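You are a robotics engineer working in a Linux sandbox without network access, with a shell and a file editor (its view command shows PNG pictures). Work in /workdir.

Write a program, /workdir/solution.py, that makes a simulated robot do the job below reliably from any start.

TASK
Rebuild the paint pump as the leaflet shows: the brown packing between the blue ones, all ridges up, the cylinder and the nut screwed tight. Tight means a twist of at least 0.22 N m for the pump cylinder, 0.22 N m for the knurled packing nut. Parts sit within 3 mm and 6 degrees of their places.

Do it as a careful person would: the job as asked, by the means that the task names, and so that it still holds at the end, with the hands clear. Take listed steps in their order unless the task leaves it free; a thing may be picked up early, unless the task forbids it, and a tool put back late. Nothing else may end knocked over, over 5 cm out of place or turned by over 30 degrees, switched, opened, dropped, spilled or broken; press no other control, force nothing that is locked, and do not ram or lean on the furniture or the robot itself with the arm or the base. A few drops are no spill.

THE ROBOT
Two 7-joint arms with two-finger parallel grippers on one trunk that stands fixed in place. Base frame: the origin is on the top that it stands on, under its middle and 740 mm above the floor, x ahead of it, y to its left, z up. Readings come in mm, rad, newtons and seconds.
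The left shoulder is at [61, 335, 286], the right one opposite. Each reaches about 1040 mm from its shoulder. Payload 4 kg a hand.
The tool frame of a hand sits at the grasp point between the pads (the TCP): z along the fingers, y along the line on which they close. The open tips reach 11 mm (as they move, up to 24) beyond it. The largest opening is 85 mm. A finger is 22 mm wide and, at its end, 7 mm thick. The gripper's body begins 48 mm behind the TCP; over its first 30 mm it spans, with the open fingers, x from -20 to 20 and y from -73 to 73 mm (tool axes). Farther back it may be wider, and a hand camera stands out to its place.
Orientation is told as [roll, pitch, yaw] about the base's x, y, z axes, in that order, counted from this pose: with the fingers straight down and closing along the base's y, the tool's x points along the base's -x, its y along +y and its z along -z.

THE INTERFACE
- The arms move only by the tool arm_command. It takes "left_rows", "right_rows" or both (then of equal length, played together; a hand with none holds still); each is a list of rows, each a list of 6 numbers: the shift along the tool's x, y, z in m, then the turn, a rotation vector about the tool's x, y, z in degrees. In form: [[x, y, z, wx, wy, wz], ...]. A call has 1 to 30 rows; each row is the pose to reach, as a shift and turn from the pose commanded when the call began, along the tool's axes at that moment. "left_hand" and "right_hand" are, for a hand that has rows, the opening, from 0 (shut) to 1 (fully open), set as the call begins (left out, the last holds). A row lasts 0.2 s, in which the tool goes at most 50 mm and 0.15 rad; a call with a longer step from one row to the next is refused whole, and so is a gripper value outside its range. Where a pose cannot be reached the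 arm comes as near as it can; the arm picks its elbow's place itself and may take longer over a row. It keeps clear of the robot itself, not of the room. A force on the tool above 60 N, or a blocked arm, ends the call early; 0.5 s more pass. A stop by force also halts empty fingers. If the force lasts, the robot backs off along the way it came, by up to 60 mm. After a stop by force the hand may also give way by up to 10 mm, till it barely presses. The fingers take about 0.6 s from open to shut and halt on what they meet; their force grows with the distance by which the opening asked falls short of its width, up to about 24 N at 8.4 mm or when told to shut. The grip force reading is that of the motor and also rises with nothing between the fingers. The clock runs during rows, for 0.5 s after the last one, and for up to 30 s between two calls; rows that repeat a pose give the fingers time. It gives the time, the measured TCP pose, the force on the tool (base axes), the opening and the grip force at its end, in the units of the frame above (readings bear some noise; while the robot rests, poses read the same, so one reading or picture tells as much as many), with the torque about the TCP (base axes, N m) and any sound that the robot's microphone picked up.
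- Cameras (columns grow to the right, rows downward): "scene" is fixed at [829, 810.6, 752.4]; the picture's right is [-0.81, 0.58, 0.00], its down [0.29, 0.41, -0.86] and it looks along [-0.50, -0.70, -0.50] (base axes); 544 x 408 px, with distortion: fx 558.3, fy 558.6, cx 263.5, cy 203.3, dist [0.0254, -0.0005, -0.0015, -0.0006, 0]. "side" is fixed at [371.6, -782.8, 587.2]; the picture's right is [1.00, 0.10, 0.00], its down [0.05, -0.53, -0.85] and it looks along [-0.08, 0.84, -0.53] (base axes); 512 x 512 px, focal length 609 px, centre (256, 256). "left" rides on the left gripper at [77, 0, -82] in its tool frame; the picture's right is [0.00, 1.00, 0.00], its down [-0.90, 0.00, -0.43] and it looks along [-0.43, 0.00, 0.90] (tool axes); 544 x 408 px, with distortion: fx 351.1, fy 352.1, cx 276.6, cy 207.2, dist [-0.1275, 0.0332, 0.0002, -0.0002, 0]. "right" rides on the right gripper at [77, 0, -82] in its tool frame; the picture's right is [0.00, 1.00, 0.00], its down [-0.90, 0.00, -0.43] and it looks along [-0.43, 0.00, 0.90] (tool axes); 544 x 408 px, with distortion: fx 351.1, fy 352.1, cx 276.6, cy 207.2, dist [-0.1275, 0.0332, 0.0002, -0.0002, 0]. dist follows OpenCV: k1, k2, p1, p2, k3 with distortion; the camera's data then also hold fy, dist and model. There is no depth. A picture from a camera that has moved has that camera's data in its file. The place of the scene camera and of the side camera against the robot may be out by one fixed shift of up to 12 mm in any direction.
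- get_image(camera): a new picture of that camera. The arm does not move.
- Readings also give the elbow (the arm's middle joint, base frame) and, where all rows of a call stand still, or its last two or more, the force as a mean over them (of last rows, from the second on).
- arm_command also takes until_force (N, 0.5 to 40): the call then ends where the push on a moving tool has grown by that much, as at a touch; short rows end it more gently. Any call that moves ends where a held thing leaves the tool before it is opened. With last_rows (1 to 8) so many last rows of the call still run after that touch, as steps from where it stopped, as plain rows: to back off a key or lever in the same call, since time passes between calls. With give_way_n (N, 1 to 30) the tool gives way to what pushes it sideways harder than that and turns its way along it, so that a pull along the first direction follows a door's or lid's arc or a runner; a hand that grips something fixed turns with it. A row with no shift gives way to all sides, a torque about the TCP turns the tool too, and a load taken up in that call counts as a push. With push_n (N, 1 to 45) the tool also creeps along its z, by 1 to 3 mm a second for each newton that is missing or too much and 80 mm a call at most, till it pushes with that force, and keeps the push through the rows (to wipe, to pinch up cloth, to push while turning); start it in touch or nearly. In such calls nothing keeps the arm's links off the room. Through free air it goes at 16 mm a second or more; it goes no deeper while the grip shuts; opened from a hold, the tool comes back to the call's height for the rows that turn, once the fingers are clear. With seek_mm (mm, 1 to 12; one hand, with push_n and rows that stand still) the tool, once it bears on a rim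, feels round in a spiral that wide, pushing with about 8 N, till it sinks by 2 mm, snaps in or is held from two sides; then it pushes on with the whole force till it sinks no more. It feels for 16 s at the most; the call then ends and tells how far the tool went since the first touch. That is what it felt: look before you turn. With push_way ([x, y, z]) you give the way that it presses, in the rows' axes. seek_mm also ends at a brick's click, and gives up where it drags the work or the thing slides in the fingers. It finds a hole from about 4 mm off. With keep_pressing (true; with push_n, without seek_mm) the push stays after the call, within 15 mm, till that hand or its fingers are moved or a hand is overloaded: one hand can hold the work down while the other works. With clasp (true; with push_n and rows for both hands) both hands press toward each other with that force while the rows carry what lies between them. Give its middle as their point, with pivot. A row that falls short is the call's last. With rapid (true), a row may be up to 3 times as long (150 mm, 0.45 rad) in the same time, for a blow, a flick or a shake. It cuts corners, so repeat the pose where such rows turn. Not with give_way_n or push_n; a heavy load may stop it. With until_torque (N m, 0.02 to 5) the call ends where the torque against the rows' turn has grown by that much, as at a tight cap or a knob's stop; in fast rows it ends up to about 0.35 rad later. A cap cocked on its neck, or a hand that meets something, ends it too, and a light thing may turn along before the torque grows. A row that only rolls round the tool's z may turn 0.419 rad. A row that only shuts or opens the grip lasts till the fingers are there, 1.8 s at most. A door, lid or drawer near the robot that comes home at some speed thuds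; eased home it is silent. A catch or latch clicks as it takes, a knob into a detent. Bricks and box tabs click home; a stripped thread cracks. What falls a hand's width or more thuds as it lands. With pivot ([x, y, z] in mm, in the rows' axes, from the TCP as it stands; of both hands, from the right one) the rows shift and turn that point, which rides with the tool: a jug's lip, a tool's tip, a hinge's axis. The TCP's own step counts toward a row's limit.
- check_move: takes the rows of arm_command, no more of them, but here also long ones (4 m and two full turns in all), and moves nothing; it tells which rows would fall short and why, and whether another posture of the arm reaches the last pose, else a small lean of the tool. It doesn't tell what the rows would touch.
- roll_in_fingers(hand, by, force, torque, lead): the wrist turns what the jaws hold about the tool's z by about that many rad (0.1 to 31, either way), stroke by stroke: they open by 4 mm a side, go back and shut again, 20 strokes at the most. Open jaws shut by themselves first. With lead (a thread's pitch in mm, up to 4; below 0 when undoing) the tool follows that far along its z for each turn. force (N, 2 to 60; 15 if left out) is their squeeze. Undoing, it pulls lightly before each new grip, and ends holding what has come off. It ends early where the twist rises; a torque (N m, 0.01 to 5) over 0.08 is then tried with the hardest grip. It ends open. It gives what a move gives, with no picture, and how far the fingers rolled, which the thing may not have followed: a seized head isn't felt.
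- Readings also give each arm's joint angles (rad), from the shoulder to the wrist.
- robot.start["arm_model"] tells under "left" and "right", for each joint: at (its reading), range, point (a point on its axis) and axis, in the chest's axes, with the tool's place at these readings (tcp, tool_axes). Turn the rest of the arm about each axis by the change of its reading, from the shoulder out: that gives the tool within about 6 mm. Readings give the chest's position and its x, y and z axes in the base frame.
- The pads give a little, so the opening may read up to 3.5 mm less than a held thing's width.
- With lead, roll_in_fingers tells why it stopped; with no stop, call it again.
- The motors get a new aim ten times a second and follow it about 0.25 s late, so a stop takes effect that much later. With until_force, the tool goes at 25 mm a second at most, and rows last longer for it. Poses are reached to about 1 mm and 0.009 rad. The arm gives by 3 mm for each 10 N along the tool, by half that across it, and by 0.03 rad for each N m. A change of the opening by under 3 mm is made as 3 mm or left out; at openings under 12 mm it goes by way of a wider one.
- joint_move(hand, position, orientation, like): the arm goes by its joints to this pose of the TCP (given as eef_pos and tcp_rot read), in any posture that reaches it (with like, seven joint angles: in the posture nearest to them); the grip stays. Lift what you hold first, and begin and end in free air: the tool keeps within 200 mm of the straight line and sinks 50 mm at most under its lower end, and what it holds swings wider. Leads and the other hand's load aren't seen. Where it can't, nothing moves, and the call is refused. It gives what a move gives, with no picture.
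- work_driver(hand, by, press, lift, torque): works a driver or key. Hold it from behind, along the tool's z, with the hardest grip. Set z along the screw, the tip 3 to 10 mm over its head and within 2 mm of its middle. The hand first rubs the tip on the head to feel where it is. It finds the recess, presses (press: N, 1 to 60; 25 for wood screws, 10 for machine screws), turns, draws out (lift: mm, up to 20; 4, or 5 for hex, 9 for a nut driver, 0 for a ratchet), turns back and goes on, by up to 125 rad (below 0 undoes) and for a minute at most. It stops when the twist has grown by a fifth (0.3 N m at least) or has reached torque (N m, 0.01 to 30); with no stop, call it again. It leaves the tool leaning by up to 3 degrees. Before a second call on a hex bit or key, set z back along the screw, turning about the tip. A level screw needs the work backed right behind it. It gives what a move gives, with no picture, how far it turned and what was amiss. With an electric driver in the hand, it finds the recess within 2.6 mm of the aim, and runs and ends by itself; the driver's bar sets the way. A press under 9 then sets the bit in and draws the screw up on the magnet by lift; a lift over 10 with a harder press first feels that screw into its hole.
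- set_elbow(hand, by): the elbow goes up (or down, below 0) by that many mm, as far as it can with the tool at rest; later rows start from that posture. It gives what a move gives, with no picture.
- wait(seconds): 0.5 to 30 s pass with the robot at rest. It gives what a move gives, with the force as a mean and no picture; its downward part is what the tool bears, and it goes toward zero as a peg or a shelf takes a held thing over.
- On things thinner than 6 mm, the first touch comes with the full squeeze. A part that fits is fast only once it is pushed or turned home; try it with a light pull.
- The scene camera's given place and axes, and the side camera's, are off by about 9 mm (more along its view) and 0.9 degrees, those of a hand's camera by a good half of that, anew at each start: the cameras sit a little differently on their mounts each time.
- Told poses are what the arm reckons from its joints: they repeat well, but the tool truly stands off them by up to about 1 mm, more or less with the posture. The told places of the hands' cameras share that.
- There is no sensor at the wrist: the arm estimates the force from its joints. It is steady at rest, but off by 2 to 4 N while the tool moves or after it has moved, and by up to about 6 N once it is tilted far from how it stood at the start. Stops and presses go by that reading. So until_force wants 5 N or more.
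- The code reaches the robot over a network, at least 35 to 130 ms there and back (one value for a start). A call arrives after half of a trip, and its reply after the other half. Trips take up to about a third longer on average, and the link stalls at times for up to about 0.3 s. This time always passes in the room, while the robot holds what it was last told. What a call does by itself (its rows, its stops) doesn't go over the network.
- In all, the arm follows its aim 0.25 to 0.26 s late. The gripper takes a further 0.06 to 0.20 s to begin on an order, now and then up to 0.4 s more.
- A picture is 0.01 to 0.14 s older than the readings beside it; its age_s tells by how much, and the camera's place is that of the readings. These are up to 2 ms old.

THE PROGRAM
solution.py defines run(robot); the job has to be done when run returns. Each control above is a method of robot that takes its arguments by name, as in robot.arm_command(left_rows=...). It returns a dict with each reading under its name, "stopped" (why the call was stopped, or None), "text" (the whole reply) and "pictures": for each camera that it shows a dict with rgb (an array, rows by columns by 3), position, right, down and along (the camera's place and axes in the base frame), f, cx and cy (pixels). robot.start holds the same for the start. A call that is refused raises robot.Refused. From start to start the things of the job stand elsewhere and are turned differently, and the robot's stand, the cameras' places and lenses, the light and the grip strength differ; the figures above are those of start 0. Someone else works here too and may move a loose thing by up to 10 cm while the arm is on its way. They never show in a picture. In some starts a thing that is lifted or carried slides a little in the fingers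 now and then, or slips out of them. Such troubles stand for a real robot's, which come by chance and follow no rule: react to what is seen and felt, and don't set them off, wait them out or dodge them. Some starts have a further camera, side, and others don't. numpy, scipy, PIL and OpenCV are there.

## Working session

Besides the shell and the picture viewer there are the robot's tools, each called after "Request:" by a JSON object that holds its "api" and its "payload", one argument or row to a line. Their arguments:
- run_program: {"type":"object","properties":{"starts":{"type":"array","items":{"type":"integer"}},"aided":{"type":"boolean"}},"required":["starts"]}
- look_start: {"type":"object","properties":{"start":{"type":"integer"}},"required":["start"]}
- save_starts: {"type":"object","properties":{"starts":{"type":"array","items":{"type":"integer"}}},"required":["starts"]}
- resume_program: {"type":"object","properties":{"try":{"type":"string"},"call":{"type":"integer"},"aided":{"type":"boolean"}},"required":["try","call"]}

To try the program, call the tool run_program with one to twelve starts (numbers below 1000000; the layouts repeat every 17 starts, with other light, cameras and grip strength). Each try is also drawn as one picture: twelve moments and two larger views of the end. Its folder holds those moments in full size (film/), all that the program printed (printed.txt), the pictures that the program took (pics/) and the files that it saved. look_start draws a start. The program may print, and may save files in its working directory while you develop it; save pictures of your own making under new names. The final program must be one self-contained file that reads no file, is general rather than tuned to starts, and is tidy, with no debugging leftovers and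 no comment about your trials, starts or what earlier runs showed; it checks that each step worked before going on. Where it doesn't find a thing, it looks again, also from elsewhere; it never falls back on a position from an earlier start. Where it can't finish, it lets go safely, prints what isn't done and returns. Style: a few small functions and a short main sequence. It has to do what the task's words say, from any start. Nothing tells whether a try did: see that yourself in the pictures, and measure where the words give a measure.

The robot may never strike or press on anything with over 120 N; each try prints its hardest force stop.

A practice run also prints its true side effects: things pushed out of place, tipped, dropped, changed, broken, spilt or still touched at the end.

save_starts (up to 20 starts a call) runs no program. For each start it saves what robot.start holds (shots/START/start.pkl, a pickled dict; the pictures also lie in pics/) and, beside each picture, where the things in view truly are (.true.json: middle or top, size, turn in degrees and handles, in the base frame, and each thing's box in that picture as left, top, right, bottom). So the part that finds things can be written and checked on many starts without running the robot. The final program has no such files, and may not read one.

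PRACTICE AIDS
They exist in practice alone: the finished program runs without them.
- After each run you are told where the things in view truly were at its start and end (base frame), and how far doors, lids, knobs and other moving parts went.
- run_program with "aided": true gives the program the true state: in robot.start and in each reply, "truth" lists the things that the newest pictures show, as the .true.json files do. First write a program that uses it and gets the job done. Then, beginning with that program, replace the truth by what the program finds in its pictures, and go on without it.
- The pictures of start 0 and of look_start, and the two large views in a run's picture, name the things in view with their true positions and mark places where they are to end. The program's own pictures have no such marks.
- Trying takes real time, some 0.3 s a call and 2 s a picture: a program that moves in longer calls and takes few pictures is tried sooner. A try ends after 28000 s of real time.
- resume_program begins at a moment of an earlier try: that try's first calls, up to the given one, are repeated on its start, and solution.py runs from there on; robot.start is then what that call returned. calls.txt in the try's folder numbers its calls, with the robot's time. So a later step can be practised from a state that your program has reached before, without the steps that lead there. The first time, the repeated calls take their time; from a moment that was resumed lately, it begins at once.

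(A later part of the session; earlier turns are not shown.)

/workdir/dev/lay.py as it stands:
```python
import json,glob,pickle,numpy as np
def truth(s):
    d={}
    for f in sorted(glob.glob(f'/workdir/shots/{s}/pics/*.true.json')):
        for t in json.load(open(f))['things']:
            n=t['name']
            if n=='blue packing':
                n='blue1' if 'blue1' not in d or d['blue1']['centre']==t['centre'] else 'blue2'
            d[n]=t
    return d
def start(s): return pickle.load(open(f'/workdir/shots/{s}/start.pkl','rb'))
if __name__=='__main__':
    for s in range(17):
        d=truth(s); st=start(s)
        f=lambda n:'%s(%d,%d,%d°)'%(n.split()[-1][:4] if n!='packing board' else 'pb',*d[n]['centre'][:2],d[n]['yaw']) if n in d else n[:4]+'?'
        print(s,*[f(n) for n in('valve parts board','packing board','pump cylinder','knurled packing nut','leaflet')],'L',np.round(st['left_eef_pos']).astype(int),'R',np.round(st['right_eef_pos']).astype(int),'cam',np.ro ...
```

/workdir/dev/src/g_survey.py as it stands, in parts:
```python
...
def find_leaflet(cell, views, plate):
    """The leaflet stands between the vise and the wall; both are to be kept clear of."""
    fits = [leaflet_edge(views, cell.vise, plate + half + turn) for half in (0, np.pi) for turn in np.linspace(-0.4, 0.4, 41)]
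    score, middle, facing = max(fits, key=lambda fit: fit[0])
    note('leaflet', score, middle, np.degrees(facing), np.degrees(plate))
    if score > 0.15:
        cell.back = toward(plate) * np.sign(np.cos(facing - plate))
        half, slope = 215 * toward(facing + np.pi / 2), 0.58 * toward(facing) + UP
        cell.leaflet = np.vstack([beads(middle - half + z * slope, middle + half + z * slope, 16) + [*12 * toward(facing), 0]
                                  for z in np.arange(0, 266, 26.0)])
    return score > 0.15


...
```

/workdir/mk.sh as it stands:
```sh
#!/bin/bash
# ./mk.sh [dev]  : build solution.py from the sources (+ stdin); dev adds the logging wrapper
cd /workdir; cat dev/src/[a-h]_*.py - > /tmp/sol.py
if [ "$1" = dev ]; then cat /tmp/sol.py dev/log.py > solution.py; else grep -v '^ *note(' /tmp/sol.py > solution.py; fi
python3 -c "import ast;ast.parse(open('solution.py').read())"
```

```bash
cd /workdir; sed -i 's/if score > 0.15:/if score > 0.11:/; s/return score > 0.15/return score > 0.11/' dev/src/g_survey.py; grep -n "0.11" dev/src/g_survey.py; ./mk.sh </dev/null; (timeout 550 python3 /tmp/ts.py 8 10 > /tmp/o0 2>&1 &) ; timeout 550 python3 /tmp/ts.py 15 16 > /tmp/o1 2>&1; sleep 20; cat /tmp/o0 /tmp/o1 | cut -c1-260
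```

```text
185:    if score > 0.11:
190:    return score > 0.11
left ok 1 [ 0.5  0.2 -0.3  1.5  0.1  1.4  2.4] [ 0.9  0.2 -0.5  1.6 -0.1  1.3  1.5] [ 88. -68. 322.] 0.5 0
left ok 2 [ 0.9  0.2 -0.5  1.6 -0.1  1.3  1.5] [ 1.  -0.3 -0.5  2.2 -0.2  1.3  1.4] [ 24. 140. 279.] 0.4 0
left FAIL [ 1.  -0.3 -0.5  2.2 -0.2  1.3  1.4] [] 0 0
left ok 1 [ 1.  -0.3 -0.5  2.2 -0.2  1.3  1.4] [ 1.6 -0.2 -0.7  2.1 -0.1  1.2  1.5] [-115.  159.  279.] 0.3 0
right ok 1 [ 0.6  0.5  1.1  1.6 -0.4  1.3 -2.6] [ 0.8 -0.1  1.   1.9  0.1  1.3 -1.4] [ 327. -413.  320.] 0.8 0
left ok 3 [ 1.6 -0.2 -0.7  2.1 -0.1  1.2  1.5] [1.5 0.4 0.  1.6 0.  1.1 0.3] [ 104. -116.  234.] 0.8 9
left ok 1 [1.5 0.4 0.  1.6 0.  1.1 0.3] [ 1.5  0.5 -0.   1.5  0.2  1.1  1.4] [ 145. -155.  207.] 0.4 0
left ok 1 [ 1.5  0.5 -0.   1.5  0.2  1.1  1.4] [ 1.4  0.4 -0.   2.1  0.   0.7  1.6] [125. -10. 130.] 1.2 0
left ok 2 [ 1.4  0.4 -0.   2.1  0.   0.7  1.6] [ 1.6  0.4 -0.   1.6 -0.1  1.2 -0.4] [ 24. -85. 207.] 0.9 1
left ok 1 [ 1.6  0.4 -0.   1.6 -0.1  1.2 -0.4] [ 1.3  0.5  0.   1.8 -0.   1.  -0.1] [171. -38. 129.] 0.3 0
left ok 1 [ 1.3  0.5  0.   1.8 -0.   1.  -0.1] [ 1.5  0.5 -0.   1.8  0.1  0.9  0.5] [110. -76. 124.] 3.5 0
left ok 2 [ 1.5  0.5 -0.   1.8  0.1  0.9  0.5] [-1.8  0.4 -0.   1.3  0.   1.4  0. ] [-49. 797. 320.] 1.8 1
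right ok 1 [ 0.8 -0.1  1.   1.9  0.1  1.3 -1.4] [ 1.   0.3 -0.4  1.8  0.1  1.2 -0.2] [137.  12. 224.] 0.9 0
right ok 1 [ 1.   0.3 -0.4  1.8  0.1  1.2 -0.2] [ 1.1  0.3 -0.5  1.9 -0.   1.  -1.1] [ 65.  14. 207.] 0.6 0
right ok 1 [ 1.1  0.3 -0.5  1.9 -0.   1.  -1.1] [ 0.6  0.2 -0.6  2.3  0.   0.7 -0.8] [ 133. -115.  131.] 0.5 0
right ok 1 [ 0.6  0.2 -0.6  2.3  0.   0.7 -0.8] [ 0.6  0.2 -0.6  2.   0.2  0.9  1. ] [214. -41. 203.] 0.7 0
right ok 1 [ 0.6  0.2 -0.6  2.   0.2  0.9  1. ] [ 0.7  0.2 -0.8  2.5  0.2  0.6  0.4] [  78. -116.  127.] 0.5 0
right ok 1 [ 0.7  0.2 -0.8  2.5  0.2  0.6  0.4] [ 0.9  0.3 -0.5  2.3  0.2  0.6 -0.3] [116. -64. 125.] 3.0 0
8 8 lll|llllll||rrrrrr ok moves 22 14s {'left': [1, 1, 1], 'right': [1, 1, 1]}
Traceback (most recent call last):
  File "/tmp/ts.py", line 32, in <module>
    try: survey(c); out='ok'
         ~~~~~~^^^
  File "/workdir/solution.py", line 985, in survey
    arm, view, plate = find_vise(cell)
                       ~~~~~~~~~^^^^^^
  File "/workdir/solution.py", line 941, in find_vise
    for view in glance(arm, guess, 430):
                ~~~~~~^^^^^^^^^^^^^^^^^
  File "/workdir/solution.py", line 907, in glance
    arm.travel(arm.viewpoints(point, distance, leans, sides))
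    ~~~~~~~~~~^^^^^^^^^^^^^^^^^^^^^^^^^^^^^^^^^^^^^^^^^^^^^^^
  File "/tmp/ts.py", line 29, in tr
    try: x=_t(self,st); print(self.hand,"ok",r.n-n,q.round(1),x.joints.round(1),x.tcp.round(),round(x.cost,1),round(time.time()-t0)); return x
           ~~^^^^^^^^^
  File "/tmp/ts.py", line 29, in tr
    try: x=_t(self,st); print(self.hand,"ok",r.n-n,q.round(1),x.joints.round(1),x.tcp.round(),round(x.cost,1),round(time.time()-t0)); return x
           ~~^^^^^^^^^
  File "/tmp/ts.py", line 29, in tr
    try: x=_t(self,st); print(self.hand,"ok",r.n-n,q.round(1),x.joints.round(1),x.tcp.round(),round(x.cost,1),round(time.time()-t0)); return x
           ~~^^^^^^^^^
  File "/tmp/ts.py", line 28, in tr
    q=self.joints; n=r.n; t0=time.time()
      ^^^^^^^^^^^
  File "/workdir/solution.py", line 590, in <lambda>
    joints = property(lambda self: self.reading("joint angles"))
                                   ~~~~~~~~~~~~^^^^^^^^^^^^^^^^
RecursionError: maximum recursion depth exceeded
left ok 1 [ 0.6  0.5 -0.2  0.9  0.1  1.7  2.4] [ 0.9  0.2 -0.5  1.6 -0.1  1.3  1.5] [ 78. -67. 322.] 0.8 0
left ok 2 [ 0.9  0.2 -0.5  1.6 -0.1  1.3  1.5] [ 1.  -0.3 -0.5  2.2 -0.2  1.3  1.4] [ 24. 140. 279.] 0.4 0
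left FAIL [ 1.  -0.3 -0.5  2.2 -0.2  1.3  1.4] [] 0 0
left ok 1 [ 1.  -0.3 -0.5  2.2 -0.2  1.3  1.4] [ 1.6 -0.2 -0.7  2.1 -0.1  1.2  1.5] [-115.  159.  279.] 0.3 0
right ok 1 [ 0.5  0.5  1.1  1.4 -0.5  1.5 -2.6] [ 0.5 -0.2  1.2  1.9  0.2  1.4 -1.6] [ 234. -549.  320.] 0.9 0
left ok 3 [ 1.6 -0.2 -0.7  2.1 -0.1  1.2  1.5] [1.5 0.4 0.  1.6 0.  1.1 0.3] [ 104. -116.  234.] 0.8 9
left ok 1 [1.5 0.4 0.  1.6 0.  1.1 0.3] [ 1.5  0.5 -0.   1.5  0.2  1.1  1.4] [ 145. -155.  207.] 0.4 0
left ok 1 [ 1.5  0.5 -0.   1.5  0.2  1.1  1.4] [ 1.4  0.4 -0.   2.1  0.   0.7  1.6] [125. -10. 130.] 1.2 0
left ok 2 [ 1.4  0.4 -0.   2.1  0.   0.7  1.6] [ 1.6  0.4 -0.   1.6 -0.1  1.2 -0.4] [ 24. -85. 207.] 0.9 1
left ok 1 [ 1.6  0.4 -0.   1.6 -0.1  1.2 -0.4] [ 1.3  0.5  0.   1.8 -0.   1.  -0.1] [171. -38. 129.] 0.3 0
left ok 1 [ 1.3  0.5  0.   1.8 -0.   1.  -0.1] [ 1.5  0.5 -0.   1.8  0.1  0.9  0.5] [110. -76. 124.] 3.5 0
left ok 2 [ 1.5  0.5 -0.   1.8  0.1  0.9  0.5] [-1.2  0.4 -0.   1.3  0.   1.4  0. ] [234. 777. 320.] 1.1 1
right ok 1 [ 0.5 -0.2  1.2  1.9  0.2  1.4 -1.6] [ 0.7  0.3 -0.5  1.9  0.   1.1 -0.7] [185. -25. 224.] 0.9 0
right ok 1 [ 0.7  0.3 -0.5  1.9  0.   1.1 -0.7] [ 0.8  0.3 -0.5  1.9 -0.   0.9 -1.7] [136.  27. 207.] 0.5 0
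right ok 1 [ 0.8  0.3 -0.5  1.9 -0.   0.9 -1.7] [ 0.5  0.2 -0.8  2.5 -0.1  0.5 -1.6] [  93. -113.  131.] 0.6 0
right ok 1 [ 0.5  0.2 -0.8  2.5 -0.1  0.5 -1.6] [ 0.5  0.2 -0.7  2.   0.2  1.1  0.2] [206. -94. 207.] 0.8 0
right ok 1 [ 0.5  0.2 -0.7  2.   0.2  1.1  0.2] [ 1.1  0.2 -0.6  2.4  0.2  0.6 -0.4] [ 53. -74. 127.] 1.8 0
right ok 2 [ 1.1  0.2 -0.6  2.4  0.2  0.6 -0.4] [ 0.9  0.3 -0.4  2.2  0.   0.7 -0.8] [127. -59. 124.] 3.1 1
right ok 1 [ 0.9  0.3 -0.4  2.2  0.   0.7 -0.8] [ 0.9 -0.3 -0.   2.3  0.   1.3  0.1] [ 130. -252.  260.] 0.7 0
right ok 1 [ 0.9 -0.3 -0.   2.3  0.   1.3  0.1] [-0.1 -0.3 -0.   2.3  0.   1.3  0.1] [ 184. -345.  260.] 0.3 0
right ok 1 [-0.1 -0.3 -0.   2.3  0.   1.3  0.1] [-1.  -0.3 -0.   2.3 -0.   1.3 -0. ] [ 130. -438.  260.] 0.3 0
15 15 lll|llllll||rrrrrrrrr| ok moves 26 15s {'left': [1, 1, 1], 'right': [-1, 1, 1]}
Traceback (most recent call last):
  File "/tmp/ts.py", line 32, in <module>
    try: survey(c); out='ok'
         ~~~~~~^^^
  File "/workdir/solution.py", line 985, in survey
    arm, view, plate = find_vise(cell)
                       ~~~~~~~~~^^^^^^
  File "/workdir/solution.py", line 941, in find_vise
    for view in glance(arm, guess, 430):
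                ~~~~~~^^^^^^^^^^^^^^^^^
  File "/workdir/solution.py", line 907, in glance
    arm.travel(arm.viewpoints(point, distance, leans, sides))
    ~~~~~~~~~~^^^^^^^^^^^^^^^^^^^^^^^^^^^^^^^^^^^^^^^^^^^^^^^
  File "/tmp/ts.py", line 29, in tr
    try: x=_t(self,st); print(self.hand,"ok",r.n-n,q.round(1),x.joints.round(1),x.tcp.round(),round(x.cost,1),round(time.time()-t0)); return x
           ~~^^^^^^^^^
  File "/tmp/ts.py", line 29, in tr
    try: x=_t(self,st); print(self.hand,"ok",r.n-n,q.round(1),x.joints.round(1),x.tcp.round(),round(x.cost,1),round(time.time()-t0)); return x
           ~~^^^^^^^^^
  File "/tmp/ts.py", line 29, in tr
    try: x=_t(self,st); print(self.hand,"ok",r.n-n,q.round(1),x.joints.round(1),x.tcp.round(),round(x.cost,1),round(time.time()-t0)); return x
           ~~^^^^^^^^^
  File "/tmp/ts.py", line 28, in tr
    q=self.joints; n=r.n; t0=time.time()
      ^^^^^^^^^^^
  File "/workdir/solution.py", line 590, in <lambda>
    joints = property(lambda self: self.reading("joint angles"))
                                   ~~~~~~~~~~~~^^^^^^^^^^^^^^^^
RecursionError: maximum recursion depth exceeded
```

```bash
cd /workdir; for s in 49 50 44; do echo == $s; head -14 runs/037_start$s/log.txt | sed 's/np.float64//g' | cut -c1-200; done; grep -n -A22 "^def survey" dev/old/src_037/g_survey.py; python3 dev/lay.py 2>/dev/null | sed 's/.*L \[/L [/' | head -17
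```

```text
== 49
   1     5    3.7 joint l [97.5, -36.2, 322.1] [-0.0, 0.22, 0.26] w 85.1 0.1 F [-0.1, -2.8, 0.5] q [0.7, 0.2, -0.7, 1.7, -0.1, 1.3, 1.5]
   2 picture 1 left
   # vise [135.25 -26.29   0.  ] [121.42 -64.9   -1.64] 0.8215192556381226
   3    10    6.5 joint l [79.5, 138.1, 272.2] [0.11, -0.01, 0.68] w 85.1 0.0 F [0.9, -1.5, 0.0] q [0.7, -0.2, -0.6, 2.1, -0.1, 1.3, 1.2]
   4    12    7.6 joint l [38.5, 117.9, 279.3] [0.0, -0.0, 0.52] w 85.1 0.0 F [-0.5, -1.1, -0.3] q [0.8, -0.2, -0.7, 2.1, -0.2, 1.2, 1.2]
   5 picture 2 left
   6    27   17.6 joint l [159.1, 144.6, 300.5] [-0.25, -0.32, -2.51] w 85.1 0.1 F [-0.5, -2.7, 1.1] q [1.0, -0.0, 0.3, 2.0, -0.2, 1.5, -1.2] like [0.3, 0.0, 0.3, -0.0, -0.0, -0.0, -0.0]
   7    33   21.9 joint l [145.9, -202.5, 278.9] [0.0, 0.0, -1.83] w 85.1 0.0 F [-0.7, 0.1, 0.4] q [1.8, 0.6, 0.7, 1.2, -0.4, 1.5, -2.5]
   8 picture 3 left
   # leaflet 0.20067094 [-117.3   -88.01    0.  ] 190.3132403123548 0.0
   9    52   33.1 joint l [107.8, -115.4, 233.6] [-0.0, 0.0, 1.31] w 85.1 0.0 F [0.6, -1.5, 1.4] q [1.9, 0.4, 0.6, 1.6, -0.3, 1.2, 0.6]
  10 picture 4 left
   # cal [114.18 -62.23  -0.71] 0.84 [-0.    0.12 -0.69] [0.01 0.65 0.09] [110.79 -61.61   0.  ] 0.336
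  11    58   36.6 joint l [162.6, -140.7, 206.6] [-0.0, -0.15, 0.41] w 85.1 0.1 F [0.9, -1.6, 0.3] q [1.7, 0.5, 0.4, 1.5, -0.1, 1.2, 1.4]
== 50
   1     4    3.6 joint l [107.2, -46.4, 322.5] [0.0, 0.22, 0.26] w 85.1 0.1 F [1.5, 0.0, 0.7] q [0.8, 0.2, -0.6, 1.6, -0.1, 1.3, 1.5]
   2 picture 1 left
   # vise [145.41 -36.29   0.  ] [111.99 -71.28  -2.35] 0.8403961658477783
   3    12    6.8 joint l [77.2, 156.0, 272.3] [-0.03, -0.07, 0.36] w 85.1 0.1 F [1.2, -0.1, 2.2] q [0.9, -0.3, -0.4, 2.2, -0.1, 1.2, 1.4]
   4    14    7.9 joint l [19.1, 133.9, 279.5] [-0.0, -0.0, 0.26] w 85.1 0.0 F [1.1, 0.9, -0.4] q [1.0, -0.3, -0.6, 2.1, -0.2, 1.2, 1.4]
   5 picture 2 left
   6    19   10.2 joint l [-119.0, 152.6, 278.9] [0.0, 0.0, -0.52] w 85.1 0.0 F [0.7, -1.1, 0.6] q [1.5, -0.1, -0.8, 2.0, -0.1, 1.2, 1.4]
   7 picture 3 left
   # leaflet 0.3316544 [ -91.55 -147.79    0.  ] 184.58366236104658 0.0
   8    28   15.3 joint r [339.5, -329.9, 320.1] [0.0, 0.0, 1.84] w 85.1 0.0 F [1.5, -1.7, 0.9] q [1.2, -0.2, 1.0, 1.9, 0.2, 1.3, -1.5]
   9   117   38.5 joint l [-78.7, 159.4, 266.3] [0.06, -0.02, -0.49] w 85.1 0.0 F [1.3, 0.0, 1.3] q [1.4, -0.1, -0.7, 2.1, -0.1, 1.2, 1.5]
  10   121   41.2 joint l [116.8, 183.7, 145.0] [0.34, -0.03, 0.09] w 85.1 0.0 F [0.3, 1.9, 1.9] q [1.3, 0.2, -0.0, 2.4, 0.1, 0.9, 1.6]
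  11   123   42.7 joint l [120.5, -16.7, 129.5] [0.0, -0.0, 0.15] w 85.1 0.0 F [2.8, 2.0, 2.0] q [1.4, 0.4, 0.0, 2.1, -0.0, 0.7, 1.6]
  12 picture 4 left
== 44
   1     5    3.4 joint l [84.1, -56.8, 322.4] [-0.0, 0.22, 0.26] w 85.1 0.0 F [-0.7, 1.8, -1.0] q [1.3, 0.2, -0.0, 1.6, -0.2, 1.3, 1.6]
   2 picture 1 left
   # vise [122.27 -46.77   0.  ] [121.07 -67.49   0.63] 0.8088305592536926
   3    11    6.0 joint l [98.2, 139.5, 293.0] [0.0, 0.22, 0.79] w 85.1 0.1 F [-1.6, 0.1, 1.4] q [1.0, -0.3, 0.0, 2.2, -0.2, 1.2, 1.4]
   4 picture 2 left
   5    15    7.7 joint l [-3.4, 132.3, 293.0] [-0.0, 0.44, 0.78] w 85.1 0.0 F [-1.0, 0.9, 0.8] q [1.0, -0.5, -0.1, 2.3, -0.5, 1.2, 1.4]
   6 picture 3 left
   # leaflet 0.21726805 [-97.74 -60.6    0.  ] 183.43774677078494 0.0
   7    22   12.7 joint r [327.2, -413.0, 319.5] [-0.0, -0.0, 1.54] w 85.1 0.0 F [0.5, -0.1, -2.3] q [0.8, -0.2, 1.0, 1.9, 0.1, 1.3, -1.5]
   8    29   17.0 joint l [103.2, -85.0, 270.5] [0.05, 0.13, 1.1] w 85.1 0.0 F [-0.2, 2.1, 0.0] q [1.4, 0.2, 0.1, 1.7, -0.2, 1.1, 0.7]
   9    31   18.1 joint l [94.9, -112.5, 233.7] [0.0, -0.0, 1.05] w 85.1 0.0 F [-0.3, 0.4, -1.2] q [1.5, 0.4, 0.0, 1.6, -0.0, 1.1, 0.6]
  10 picture 4 left
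   # cal [118.78 -63.    -1.22] 0.82 [-0.    0.43 -4.11] [1.14 0.52 0.08] [113.02 -67.42   0.  ] 0.364
  11    36   21.4 joint l [141.6, -157.2, 206.6] [0.0, -0.15, 0.15] w 85.1 0.0 F [-1.5, 2.3, 0.3] q [1.5, 0.5, -0.1, 1.5, 0.2, 1.1, 1.4]
192:def survey(cell):
193-    """Find the vise, the leaflet and the parts, and calibrate both hands' cameras."""
194-    def look_round(found):
195-        for turn, reach in product((0, 0.7, -0.7), (230, -230)):
196-            if found():
197-                return
198-            for either in (arm, arm.other) if turn and cell.back.any() else (arm,):
199-                if cell.back.any():
200-                    either.other.park()
201-                views.extend(glance(either, cell.vise + reach * toward(plate + np.pi / 2 + turn), 400))
202-        if not found():
203-            raise Trouble("not all things of the job are to be seen")
204-
205-    arm, view, plate = find_vise(cell)
206-    views = [view]
207-    look_round(lambda: len(views) > 2 and find_leaflet(cell, views, plate))
208-    arm.other.park()
209-    views += calibrate(arm)[:4]
210-    cell.vise, cell.busy = arm.pump, arm
211-    for view in views:
212-        view.remount(arm.mount)
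213-    find_leaflet(cell, views, plate)
214-    look_round(lambda: find_parts(cell, views))
L [449 102 263] R [ 456 -296  309] cam [829 811 752]
L [397 233 298] R [ 446 -114  290] cam [ 406 -528  779]
L [424 176 296] R [ 501 -212  300] cam [396 627 669]
L [364 258 244] R [ 381 -577  364] cam [-318   14  821]
L [363 258 267] R [ 449 -503  267] cam [  515 -1000   657]
L [364 258 245] R [ 442 -565  342] cam [  693 -1279   888]
L [411 408 356] R [372 -54 336] cam [ 686 -411  721]
L [364 257 244] R [ 459 -494  322] cam [ 909 -569  846]
L [368  76 333] R [ 496 -364  262] cam [868 740 837]
L [364 258 292] R [ 434 -453  292] cam [-435 -157  796]
L [458  44 367] R [ 359 -287  351] cam [ 526  645 1017]
L [364 258 244] R [ 340 -490  360] cam [  405 -1075   648]
L [457  52 367] R [ 469 -275  296] cam [586 530 610]
L [449 538 316] R [376   5 344] cam [ 710 -243  806]
L [394 237 302] R [ 500 -212  275] cam [-118 -380  917]
L [460 -14 367] R [ 514 -390  311] cam [-172  368  879]
L [540  62 285] R [ 450 -418  267] cam [556 464 726]
```

```bash
cd /workdir; ./mk.sh dev </dev/null; cat dev/log.py; cp -r dev/src dev/old/src_038
```

```text
import pickle as _pickle, time as _time, traceback as _tb
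np.set_printoptions(precision=2, suppress=True, linewidth=220)
_LOG = open('log.txt', 'w', buffering=1)
def note(*a): print('   #', *a, file=_LOG)
class _Logged:
    def __init__(s, r):
        s.r, s.start, s.Refused, s.n, s.k, s.t0, s.state, s.h, s.truth = r, r.start, r.Refused, 0, 0, _time.time(), r.start, 'left', r.start.get('truth')
        _pickle.dump(dict(r.start), open('start.pkl', 'wb'))
    def get_image(s, camera):
        r = s.r.get_image(camera=camera); s.n += 1; s.k += 1; s.truth = r.get('truth')
        m = {h: a.mount for h, a in _CELL[0].arms.items()}
        _pickle.dump((r['pictures'][camera], {k: v for k, v in r.items() if k != 'pictures'}, {k: v for k, v in s.state.items() if k != 'pictures'}, m), open(f'p{s.n:03d}_{camera}_.pkl', 'wb'))
        print(f'{s.k:4d} picture', s.n, camera, file=_LOG); return r
    def __getattr__(s, name):
        def f(**k):
            try: r = getattr(s.r, name)(**k)
            except s.Refused as e:
                print('     REFUSED', name, str(e)[:300], {a: np.round(b, 2).tolist() for a, b in k.items() if a in ('position', 'orientation', 'like')}, file=_LOG); raise
            s.state = r; s.k += 1
            h = s.h = k.get('hand') or ('left' if 'left_rows' in k else 'right' if 'right_rows' in k else s.h)
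            extra = [l for l in r['text'].split('\n') if l.strip() and not l.startswith(('left_', 'right_', 'chest', 'clock', 'left joints allow', 'right joints allow'))]
            like = ['like', np.round(np.array(k['like']) - r[h + '_joint angles'], 1).tolist()] if 'like' in k and np.abs(np.array(k['like']) - r[h + '_joint angles']).max() > .15 else []
            print(f"{s.k:4d} {_time.time()-s.t0:5.0f} {r['clock']:6.1f} {name[:5]} {h[0]}", r[h+'_eef_pos'], np.round(r[h+'_tcp_rot'],2).tolist(), 'w', r[h+'_gripper_width'], r[h+'_finger_force'], 'F', r[h+'_force'], 'q', np.round(r[h+'_joint angles'], 1).tolist(), *like, *[e[:330] for e in extra], file=_LOG)
            return r
        return f
_CELL = []
_init = Cell.__init__
def _cinit(self, robot):
    _CELL.append(self); _init(self, robot)
Cell.__init__ = _cinit
_fit = fit
def fit(cell, part):
    d = dict(vise=cell.vise, back=cell.back, leaflet=cell.leaflet, top=cell.top, laid={p.name: f for p, f in cell.laid.items()}, loose={p.name: tuple(f) for p, f in cell.loose.items()}, busy=cell.busy.hand,
             arms={h: (a.mount, a.pump) for h, a in cell.arms.items()})
    _pickle.dump(d, open(f'cell_{PARTS.index(part):02d}_{cell.robot.k}.pkl', 'wb')); note('fit', part.name, 'after call', cell.robot.k)
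    _fit(cell, part)
_run = run
def run(robot):
    try: _run(_Logged(robot))
    except Exception: print(_tb.format_exc()[-900:]); note(_tb.format_exc())
```

Request:
{"api": "run_program", "payload": {
  "starts": [1006,1078,59,60,61,62,63,64,65,66,67,68]
}}

```text
start 1006: the program ran to its end; ended at 551 s after 118 calls; force stops 0; side effects: pressed on cp shelf with the arm or base; picture: runs/040_start1006/film.png
truly, at the start (base frame, mm): valve seat middle [135.0, -234.0, 22.0], turned -39.0 degrees; valve ball middle [80.0, -190.0, 26.0], turned -39.0 degrees; ball guide middle [26.0, -146.0, 21.0], turned -39.0 degrees; black seal middle [158.0, -166.0, 21.0], turned -39.0 degrees; piston rod middle [89.0, -108.0, 70.0], turned -39.0 degrees; green gland middle [412.0, -603.0, 22.0], turned -38.0 degrees; blue packing middle [352.0, -468.0, 21.0], turned -38.0 degrees; brown packing middle [361.0, -563.0, 21.0], turned -38.0 degrees; blue packing middle [404.0, -508.0, 21.0], turned -38.0 degrees; brass gland middle [455.0, -548.0, 23.0], turned -38.0 degrees; pump cylinder middle [313.0, -151.0, 52.0], turned -28.0 degrees; knurled packing nut middle [518.0, -347.0, 13.0], turned -62.0 degrees; packing board middle [382.0, -536.0, 11.0], turned -38.0 degrees; leaflet middle [427.0, -31.0, 133.0], turned -50.0 degrees
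truly, at the end (base frame, mm): valve seat middle [135.0, -234.0, 22.0], turned -39.0 degrees; valve ball middle [80.0, -190.0, 26.0], turned -39.0 degrees; ball guide middle [26.0, -146.0, 21.0], turned -39.0 degrees; black seal middle [158.0, -166.0, 21.0], turned -39.0 degrees; piston rod middle [89.0, -108.0, 70.0], turned -39.0 degrees; green gland middle [412.0, -603.0, 22.0], turned -38.0 degrees; blue packing middle [352.0, -468.0, 21.0], turned -38.0 degrees; brown packing middle [361.0, -563.0, 21.0], turned -38.0 degrees; blue packing middle [404.0, -508.0, 21.0], turned -38.0 degrees; brass gland middle [455.0, -548.0, 23.0], turned -38.0 degrees; pump cylinder middle [313.0, -151.0, 52.0], turned -28.0 degrees; knurled packing nut middle [518.0, -347.0, 13.0], turned -62.0 degrees; leaflet middle [427.0, -31.0, 133.0], turned -50.0 degrees
Stopped: the left camera can't make out the housing. Not done: valve seat, valve ball, ball guide, black seal, pump cylinder, piston rod, green gland, lower blue packing, brown packing, upper blue packing, brass gland, packing nut.

start 1078: the program ran to its end; ended at 358 s after 103 calls; force stops 0; side effects: pressed on cp shelf with the arm or base; picture: runs/040_start1078/film.png
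truly, at the start (base frame, mm): valve seat middle [122.0, -222.0, 22.0], turned -49.0 degrees; valve ball middle [76.0, -169.0, 26.0], turned -49.0 degrees; ball guide middle [30.0, -116.0, 21.0], turned -49.0 degrees; black seal middle [156.0, -158.0, 21.0], turned -49.0 degrees; piston rod middle [99.0, -89.0, 70.0], turned -49.0 degrees; green gland middle [337.0, -599.0, 22.0], turned -59.0 degrees; blue packing middle [331.0, -452.0, 21.0], turned -59.0 degrees; brown packing middle [304.0, -543.0, 21.0], turned -59.0 degrees; blue packing middle [364.0, -507.0, 21.0], turned -59.0 degrees; brass gland middle [397.0, -563.0, 23.0], turned -59.0 degrees; pump cylinder middle [336.0, -177.0, 52.0], turned -7.0 degrees; knurled packing nut middle [414.0, -402.0, 13.0], turned -44.0 degrees; packing board middle [334.0, -525.0, 11.0], turned -59.0 degrees; leaflet middle [588.0, -171.0, 133.0], turned -37.0 degrees
truly, at the end (base frame, mm): valve seat middle [122.0, -222.0, 22.0], turned -49.0 degrees; valve ball middle [76.0, -169.0, 26.0], turned -49.0 degrees; ball guide middle [30.0, -116.0, 21.0], turned -49.0 degrees; black seal middle [156.0, -158.0, 21.0], turned -49.0 degrees; piston rod middle [99.0, -89.0, 70.0], turned -49.0 degrees; green gland middle [337.0, -599.0, 22.0], turned -59.0 degrees; blue packing middle [331.0, -452.0, 21.0], turned -59.0 degrees; brown packing middle [304.0, -543.0, 21.0], turned -59.0 degrees; blue packing middle [364.0, -507.0, 21.0], turned -59.0 degrees; brass gland middle [397.0, -563.0, 23.0], turned -59.0 degrees; pump cylinder middle [336.0, -177.0, 52.0], turned -7.0 degrees; knurled packing nut middle [414.0, -402.0, 13.0], turned -44.0 degrees
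Stopped: the left camera can't make out the housing. Not done: valve seat, valve ball, ball guide, black seal, pump cylinder, piston rod, green gland, lower blue packing, brown packing, upper blue packing, brass gland, packing nut.

start 59: the program ran to its end; ended at 668 s after 320 calls; force stops 0; side effects: none; picture: runs/040_start59/film.png
truly, at the start (base frame, mm): valve seat middle [244.0, -208.0, 22.0], turned 93.0 degrees; valve ball middle [248.0, -278.0, 26.0], turned 93.0 degrees; ball guide middle [252.0, -348.0, 21.0], turned 93.0 degrees; black seal middle [178.0, -237.0, 21.0], turned 93.0 degrees; piston rod middle [181.0, -327.0, 70.0], turned 93.0 degrees; green gland middle [254.0, 257.0, 22.0], turned 93.0 degrees; blue packing middle [192.0, 124.0, 21.0], turned 93.0 degrees; brown packing middle [258.0, 193.0, 21.0], turned 93.0 degrees; blue packing middle [188.0, 189.0, 21.0], turned 93.0 degrees; brass gland middle [184.0, 254.0, 23.0], turned 93.0 degrees; pump cylinder middle [-8.0, -189.0, 52.0], turned 100.0 degrees; knurled packing nut middle [89.0, 56.0, 13.0], turned 72.0 degrees; packing board middle [223.0, 191.0, 11.0], turned 93.0 degrees; valve parts board middle [213.0, -280.0, 15.0], turned 93.0 degrees
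truly, at the end (base frame, mm): valve seat middle [115.0, -70.0, 41.0], turned 150.0 degrees; valve ball middle [115.0, -70.0, 49.0], turned 79.0 degrees; ball guide middle [115.0, -70.0, 56.0], turned 48.0 degrees; black seal middle [115.0, -70.0, 40.0], turned 93.0 degrees; piston rod middle [115.0, -70.0, 133.0], turned 62.0 degrees; green gland middle [115.0, -70.0, 127.0], turned 131.0 degrees; blue packing middle [115.0, -71.0, 132.0], turned 95.0 degrees; brown packing middle [115.0, -70.0, 136.0], turned 93.0 degrees; blue packing middle [115.0, -70.0, 140.0], turned 94.0 degrees; brass gland middle [115.0, -70.0, 146.0], turned 94.0 degrees; pump cylinder middle [115.0, -70.0, 94.0], turned 117.0 degrees; knurled packing nut middle [115.0, -70.0, 150.0], turned 51.0 degrees
The pump is rebuilt.

start 60: the program ran to its end; ended at 690 s after 340 calls; force stops 12, the hardest at 71 N; side effects: none; picture: runs/040_start60/film.png
truly, at the start (base frame, mm): valve seat middle [191.0, -196.0, 22.0], turned -44.0 degrees; valve ball middle [141.0, -148.0, 26.0], turned -44.0 degrees; ball guide middle [90.0, -100.0, 21.0], turned -44.0 degrees; black seal middle [220.0, -130.0, 21.0], turned -44.0 degrees; piston rod middle [156.0, -66.0, 70.0], turned -44.0 degrees; green gland middle [410.0, -654.0, 22.0], turned -32.0 degrees; blue packing middle [338.0, -525.0, 21.0], turned -32.0 degrees; brown packing middle [355.0, -619.0, 21.0], turned -32.0 degrees; blue packing middle [393.0, -560.0, 21.0], turned -32.0 degrees; brass gland middle [447.0, -595.0, 23.0], turned -32.0 degrees; pump cylinder middle [357.0, -169.0, 52.0], turned -38.0 degrees; knurled packing nut middle [452.0, -429.0, 13.0], turned -18.0 degrees; packing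 board middle [374.0, -589.0, 11.0], turned -32.0 degrees
truly, at the end (base frame, mm): valve seat middle [294.0, -315.0, 41.0], turned -49.0 degrees; valve ball middle [294.0, -315.0, 49.0], turned -43.0 degrees; ball guide middle [294.0, -315.0, 56.0], turned -44.0 degrees; black seal middle [294.0, -315.0, 40.0], turned -59.0 degrees; piston rod middle [293.0, -315.0, 133.0], turned -104.0 degrees; green gland middle [293.0, -314.0, 127.0], turned 15.0 degrees; blue packing middle [293.0, -314.0, 132.0], turned 19.0 degrees; brown packing middle [293.0, -314.0, 136.0], turned 40.0 degrees; blue packing middle [293.0, -314.0, 140.0], turned 11.0 degrees; brass gland middle [294.0, -314.0, 146.0], turned 11.0 degrees; pump cylinder middle [294.0, -315.0, 94.0], turned -81.0 degrees; knurled packing nut middle [294.0, -315.0, 150.0], turned -27.0 degrees; packing board middle [374.0, -589.0, 11.0], turned -32.0 degrees
The pump is rebuilt.

start 61: the program ran to its end; ended at 967 s after 427 calls; force stops 0; side effects: none; picture: runs/040_start61/film.png
truly, at the start (base frame, mm): valve seat middle [236.0, -225.0, 22.0], turned 100.0 degrees; valve ball middle [248.0, -294.0, 26.0], turned 100.0 degrees; ball guide middle [261.0, -363.0, 21.0], turned 100.0 degrees; black seal middle [173.0, -262.0, 21.0], turned 100.0 degrees; piston rod middle [187.0, -351.0, 70.0], turned 100.0 degrees; green gland middle [233.0, 189.0, 22.0], turned 91.0 degrees; blue packing middle [166.0, 57.0, 21.0], turned 91.0 degrees; brown packing middle [234.0, 124.0, 21.0], turned 91.0 degrees; blue packing middle [164.0, 122.0, 21.0], turned 91.0 degrees; brass gland middle [163.0, 187.0, 23.0], turned 91.0 degrees; pump cylinder middle [-10.0, -188.0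, 52.0], turned 115.0 degrees; knurled packing nut middle [84.0, 42.0, 13.0], turned 94.0 degrees; valve parts board middle [214.0, -300.0, 15.0], turned 100.0 degrees
truly, at the end (base frame, mm): valve seat middle [115.0, -69.0, 41.0], turned 151.0 degrees; valve ball middle [115.0, -69.0, 49.0], turned 86.0 degrees; ball guide middle [115.0, -70.0, 56.0], turned 67.0 degrees; black seal middle [115.0, -70.0, 40.0], turned 86.0 degrees; piston rod middle [115.0, -70.0, 133.0], turned 65.0 degrees; green gland middle [115.0, -70.0, 127.0], turned 37.0 degrees; blue packing middle [115.0, -70.0, 132.0], turned 71.0 degrees; brown packing middle [115.0, -70.0, 136.0], turned 61.0 degrees; blue packing middle [115.0, -70.0, 140.0], turned 79.0 degrees; brass gland middle [115.0, -70.0, 146.0], turned 80.0 degrees; pump cylinder middle [115.0, -70.0, 94.0], turned 117.0 degrees; knurled packing nut middle [115.0, -70.0, 150.0], turned 72.0 degrees
Looking again: the part slipped out of the right hand.
The pump is rebuilt.

start 62: the program ran to its end; ended at 748 s after 353 calls; force stops 0; side effects: none; picture: runs/040_start62/film.png
truly, at the start (base frame, mm): valve seat middle [114.0, -237.0, 22.0], turned -64.0 degrees; valve ball middle [84.0, -174.0, 26.0], turned -64.0 degrees; ball guide middle [54.0, -111.0, 21.0], turned -64.0 degrees; black seal middle [165.0, -186.0, 21.0], turned -64.0 degrees; piston rod middle [128.0, -104.0, 70.0], turned -64.0 degrees; green gland middle [374.0, -614.0, 22.0], turned -58.0 degrees; blue packing middle [364.0, -467.0, 21.0], turned -58.0 degrees; brown packing middle [339.0, -559.0, 21.0], turned -58.0 degrees; blue packing middle [399.0, -522.0, 21.0], turned -58.0 degrees; brass gland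 middle [433.0, -577.0, 23.0], turned -58.0 degrees; pump cylinder middle [292.0, -121.0, 52.0], turned -58.0 degrees; knurled packing nut middle [466.0, -418.0, 13.0], turned -34.0 degrees; packing board middle [369.0, -541.0, 11.0], turned -58.0 degrees; leaflet middle [491.0, -99.0, 133.0], turned -42.0 degrees
truly, at the end (base frame, mm): valve seat middle [294.0, -315.0, 41.0], turned -57.0 degrees; valve ball middle [294.0, -315.0, 49.0], turned -64.0 degrees; ball guide middle [293.0, -315.0, 56.0], turned -155.0 degrees; black seal middle [293.0, -315.0, 40.0], turned -63.0 degrees; piston rod middle [293.0, -315.0, 133.0], turned -124.0 degrees; green gland middle [293.0, -315.0, 127.0], turned -12.0 degrees; blue packing middle [293.0, -315.0, 132.0], turned -2.0 degrees; brown packing middle [293.0, -315.0, 136.0], turned -5.0 degrees; blue packing middle [294.0, -315.0, 140.0], turned -28.0 degrees; brass gland middle [294.0, -314.0, 146.0], turned -13.0 degrees; pump cylinder middle [294.0, -315.0, 94.0], turned -115.0 degrees; knurled packing nut middle [294.0, -315.0, 150.0], turned -38.0 degrees; leaflet middle [491.0, -99.0, 133.0], turned -42.0 degrees
Looking again: the ball guide is not where it was.
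The pump is rebuilt.

start 63: the program ran to its end; ended at 780 s after 371 calls; force stops 1, the hardest at 60 N; side effects: none; picture: runs/040_start63/film.png
truly, at the start (base frame, mm): valve seat middle [232.0, -202.0, 22.0], turned 92.0 degrees; valve ball middle [235.0, -272.0, 26.0], turned 92.0 degrees; ball guide middle [237.0, -342.0, 21.0], turned 92.0 degrees; black seal middle [165.0, -229.0, 21.0], turned 92.0 degrees; piston rod middle [166.0, -319.0, 70.0], turned 92.0 degrees; green gland middle [235.0, 213.0, 22.0], turned 117.0 degrees; blue packing middle [231.0, 66.0, 21.0], turned 117.0 degrees; brown packing middle [264.0, 155.0, 21.0], turned 117.0 degrees; blue packing middle [202.0, 124.0, 21.0], turned 117.0 degrees; brass gland middle [172.0, 182.0, 23.0], turned 117.0 degrees; pump cylinder middle [-2.0, -120.0, 52.0], turned 97.0 degrees; knurled packing nut middle [62.0, 95.0, 13.0], turned 116.0 degrees; packing board middle [233.0, 139.0, 11.0], turned 117.0 degrees
truly, at the end (base frame, mm): valve seat middle [115.0, -20.0, 41.0], turned -135.0 degrees; valve ball middle [115.0, -20.0, 49.0], turned 66.0 degrees; ball guide middle [114.0, -20.0, 56.0], turned 61.0 degrees; black seal middle [115.0, -20.0, 40.0], turned 122.0 degrees; piston rod middle [116.0, -20.0, 133.0], turned 62.0 degrees; green gland middle [115.0, -19.0, 127.0], turned 139.0 degrees; blue packing middle [115.0, -20.0, 132.0], turned 136.0 degrees; brown packing middle [116.0, -20.0, 136.0], turned 144.0 degrees; blue packing middle [115.0, -20.0, 140.0], turned 145.0 degrees; brass gland middle [115.0, -20.0, 146.0], turned 121.0 degrees; pump cylinder middle [115.0, -20.0, 94.0], turned 114.0 degrees; knurled packing nut middle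 [115.0, -20.0, 150.0], turned 62.0 degrees
Looking again: the part slipped out of the right hand.
The pump is rebuilt.

start 64: the program ran to its end; ended at 686 s after 326 calls; force stops 0; side effects: none; picture: runs/040_start64/film.png
truly, at the start (base frame, mm): valve seat middle [202.0, -68.0, 22.0], turned 126.0 degrees; valve ball middle [243.0, -125.0, 26.0], turned 126.0 degrees; ball guide middle [283.0, -182.0, 21.0], turned 126.0 degrees; black seal middle [161.0, -128.0, 21.0], turned 126.0 degrees; piston rod middle [212.0, -202.0, 70.0], turned 126.0 degrees; green gland middle [265.0, 350.0, 22.0], turned 98.0 degrees; blue packing middle [214.0, 211.0, 21.0], turned 98.0 degrees; brown packing middle [274.0, 286.0, 21.0], turned 98.0 degrees; blue packing middle [205.0, 276.0, 21.0], turned 98.0 degrees; brass gland middle [196.0, 340.0, 23.0], turned 98.0 degrees; pump cylinder middle [-26.0, -148.0, 52.0], turned 120.0 degrees; knurled packing nut middle [58.0, 213.0, 13.0], turned 82.0 degrees; valve parts board middle [214.0, -145.0, 15.0], turned 126.0 degrees; packing board middle [240.0, 281.0, 11.0], turned 98.0 degrees
truly, at the end (base frame, mm): valve seat middle [115.0, 30.0, 41.0], turned -156.0 degrees; valve ball middle [115.0, 30.0, 49.0], turned 155.0 degrees; ball guide middle [115.0, 30.0, 56.0], turned 171.0 degrees; black seal middle [115.0, 30.0, 40.0], turned -129.0 degrees; piston rod middle [115.0, 30.0, 133.0], turned 125.0 degrees; green gland middle [115.0, 30.0, 127.0], turned 90.0 degrees; blue packing middle [115.0, 29.0, 132.0], turned 91.0 degrees; brown packing middle [116.0, 30.0, 136.0], turned 120.0 degrees; blue packing middle [115.0, 30.0, 140.0], turned 97.0 degrees; brass gland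 middle [115.0, 30.0, 146.0], turned 98.0 degrees; pump cylinder middle [115.0, 30.0, 94.0], turned 149.0 degrees; knurled packing nut middle [115.0, 30.0, 150.0], turned -13.0 degrees
The pump is rebuilt.

start 65: the program ran to its end; ended at 766 s after 377 calls; force stops 0; side effects: none; picture: runs/040_start65/film.png
truly, at the start (base frame, mm): valve seat middle [262.0, -147.0, 22.0], turned 99.0 degrees; valve ball middle [273.0, -216.0, 26.0], turned 99.0 degrees; ball guide middle [284.0, -286.0, 21.0], turned 99.0 degrees; black seal middle [199.0, -183.0, 21.0], turned 99.0 degrees; piston rod middle [211.0, -272.0, 70.0], turned 99.0 degrees; green gland middle [248.0, 279.0, 22.0], turned 109.0 degrees; blue packing middle [223.0, 134.0, 21.0], turned 109.0 degrees; brown packing middle [269.0, 218.0, 21.0], turned 109.0 degrees; blue packing middle [202.0, 195.0, 21.0], turned 109.0 degrees; brass gland middle [181.0, 257.0, 23.0], turned 109.0 degrees; pump cylinder middle [48.0, -162.0, 52.0], turned 107.0 degrees; knurled packing nut middle [-30.0, 120.0, 13.0], turned 69.0 degrees; valve parts board middle [238.0, -222.0, 15.0], turned 99.0 degrees; packing board middle [235.0, 207.0, 11.0], turned 109.0 degrees
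truly, at the end (base frame, mm): valve seat middle [115.0, 30.0, 41.0], turned -115.0 degrees; valve ball middle [115.0, 30.0, 49.0], turned 159.0 degrees; ball guide middle [115.0, 30.0, 56.0], turned 84.0 degrees; black seal middle [115.0, 30.0, 40.0], turned -125.0 degrees; piston rod middle [115.0, 30.0, 133.0], turned 84.0 degrees; green gland middle [115.0, 30.0, 127.0], turned 111.0 degrees; blue packing middle [115.0, 30.0, 132.0], turned 123.0 degrees; brown packing middle [115.0, 30.0, 136.0], turned 123.0 degrees; blue packing middle [115.0, 30.0, 140.0], turned 110.0 degrees; brass gland middle [115.0, 30.0, 146.0], turned 110.0 degrees; pump cylinder middle [115.0, 30.0, 94.0], turned 110.0 degrees; knurled packing nut middle [115.0, 30.0, 150.0], turned 36.0 degrees
Trying another way: the left arm finds no clear way.
Looking again: the packing nut is not where it was.
The pump is rebuilt.

start 66: the program ran to its end; ended at 705 s after 328 calls; force stops 0; side effects: none; picture: runs/040_start66/film.png
truly, at the start (base frame, mm): valve seat middle [247.0, -242.0, 22.0], turned 91.0 degrees; valve ball middle [249.0, -312.0, 26.0], turned 91.0 degrees; ball guide middle [251.0, -382.0, 21.0], turned 91.0 degrees; black seal middle [180.0, -269.0, 21.0], turned 91.0 degrees; piston rod middle [180.0, -359.0, 70.0], turned 91.0 degrees; green gland middle [297.0, 175.0, 22.0], turned 89.0 degrees; blue packing middle [224.0, 46.0, 21.0], turned 89.0 degrees; brown packing middle [296.0, 110.0, 21.0], turned 89.0 degrees; blue packing middle [226.0, 111.0, 21.0], turned 89.0 degrees; brass gland middle [227.0, 176.0, 23.0], turned 89.0 degrees; pump cylinder middle [17.0, -172.0, 52.0], turned 78.0 degrees; knurled packing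 nut middle [88.0, 114.0, 13.0], turned 71.0 degrees; valve parts board middle [214.0, -313.0, 15.0], turned 91.0 degrees; packing board middle [261.0, 111.0, 11.0], turned 89.0 degrees
truly, at the end (base frame, mm): valve seat middle [115.0, -70.0, 41.0], turned 149.0 degrees; valve ball middle [115.0, -70.0, 49.0], turned 76.0 degrees; ball guide middle [115.0, -70.0, 56.0], turned 136.0 degrees; black seal middle [116.0, -70.0, 40.0], turned 91.0 degrees; piston rod middle [115.0, -70.0, 133.0], turned 46.0 degrees; green gland middle [114.0, -70.0, 127.0], turned 26.0 degrees; blue packing middle [115.0, -70.0, 132.0], turned 74.0 degrees; brown packing middle [115.0, -70.0, 136.0], turned 44.0 degrees; blue packing middle [115.0, -70.0, 140.0], turned 59.0 degrees; brass gland middle [115.0, -70.0, 146.0], turned 43.0 degrees; pump cylinder middle [115.0, -70.0, 94.0], turned 80.0 degrees; knurled packing nut middle [115.0, -70.0, 150.0], turned 38.0 degrees
The pump is rebuilt.

start 67: the program ran to its end; ended at 818 s after 359 calls; force stops 0; side effects: none; picture: runs/040_start67/film.png
truly, at the start (base frame, mm): valve seat middle [231.0, -258.0, 22.0], turned 107.0 degrees; valve ball middle [251.0, -325.0, 26.0], turned 107.0 degrees; ball guide middle [270.0, -392.0, 21.0], turned 107.0 degrees; black seal middle [173.0, -301.0, 21.0], turned 107.0 degrees; piston rod middle [196.0, -388.0, 70.0], turned 107.0 degrees; green gland middle [207.0, 228.0, 22.0], turned 102.0 degrees; blue packing middle [165.0, 87.0, 21.0], turned 102.0 degrees; brown packing middle [220.0, 165.0, 21.0], turned 102.0 degrees; blue packing middle [152.0, 150.0, 21.0], turned 102.0 degrees; brass gland middle [139.0, 214.0, 23.0], turned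 102.0 degrees; pump cylinder middle [-23.0, -207.0, 52.0], turned 88.0 degrees; knurled packing nut middle [-2.0, 122.0, 13.0], turned 91.0 degrees
truly, at the end (base frame, mm): black seal middle [115.0, -71.0, 40.0], turned 77.0 degrees; piston rod middle [115.0, -70.0, 133.0], turned 107.0 degrees; green gland middle [115.0, -70.0, 127.0], turned 116.0 degrees; blue packing middle [115.0, -70.0, 132.0], turned 85.0 degrees; brown packing middle [115.0, -70.0, 136.0], turned 103.0 degrees; blue packing middle [115.0, -70.0, 140.0], turned 104.0 degrees; brass gland middle [115.0, -70.0, 146.0], turned 107.0 degrees; pump cylinder middle [115.0, -70.0, 94.0], turned 89.0 degrees; knurled packing nut middle [115.0, -70.0, 150.0], turned 61.0 degrees; valve parts board middle [217.0, -335.0, 15.0], turned 106.0 degrees
Looking again: the packing nut is not where it was.
The pump is rebuilt.

start 68: the program ran to its end; ended at 649 s after 322 calls; force stops 0; side effects: none; picture: runs/040_start68/film.png
truly, at the start (base frame, mm): valve seat middle [306.0, -144.0, 22.0], turned 80.0 degrees; valve ball middle [294.0, -213.0, 26.0], turned 80.0 degrees; ball guide middle [282.0, -282.0, 21.0], turned 80.0 degrees; black seal middle [235.0, -157.0, 21.0], turned 80.0 degrees; piston rod middle [217.0, -245.0, 70.0], turned 80.0 degrees; green gland middle [302.0, 171.0, 22.0], turned 87.0 degrees; blue packing middle [224.0, 45.0, 21.0], turned 87.0 degrees; brown packing middle [298.0, 106.0, 21.0], turned 87.0 degrees; blue packing middle [228.0, 110.0, 21.0], turned 87.0 degrees; brass gland middle [232.0, 174.0, 23.0], turned 87.0 degrees; pump cylinder middle [-21.0, -145.0, 52.0], turned 69.0 degrees; knurled packing nut middle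 [48.0, 109.0, 13.0], turned 65.0 degrees; packing board middle [263.0, 108.0, 11.0], turned 87.0 degrees; valve parts board middle [260.0, -207.0, 15.0], turned 80.0 degrees
truly, at the end (base frame, mm): valve seat middle [115.0, -70.0, 41.0], turned 151.0 degrees; valve ball middle [115.0, -70.0, 49.0], turned 65.0 degrees; ball guide middle [115.0, -70.0, 56.0], turned 90.0 degrees; black seal middle [115.0, -70.0, 40.0], turned 140.0 degrees; piston rod middle [115.0, -70.0, 133.0], turned 64.0 degrees; green gland middle [115.0, -70.0, 127.0], turned 36.0 degrees; blue packing middle [115.0, -70.0, 132.0], turned 61.0 degrees; brown packing middle [115.0, -70.0, 136.0], turned 36.0 degrees; blue packing middle [115.0, -71.0, 140.0], turned 56.0 degrees; brass gland middle [115.0, -70.0, 146.0], turned 40.0 degrees; pump cylinder middle [115.0, -70.0, 94.0], turned 84.0 degrees; knurled packing nut middle [115.0, -70.0, 150.0], turned 9.0 degrees
The pump is rebuilt.
```

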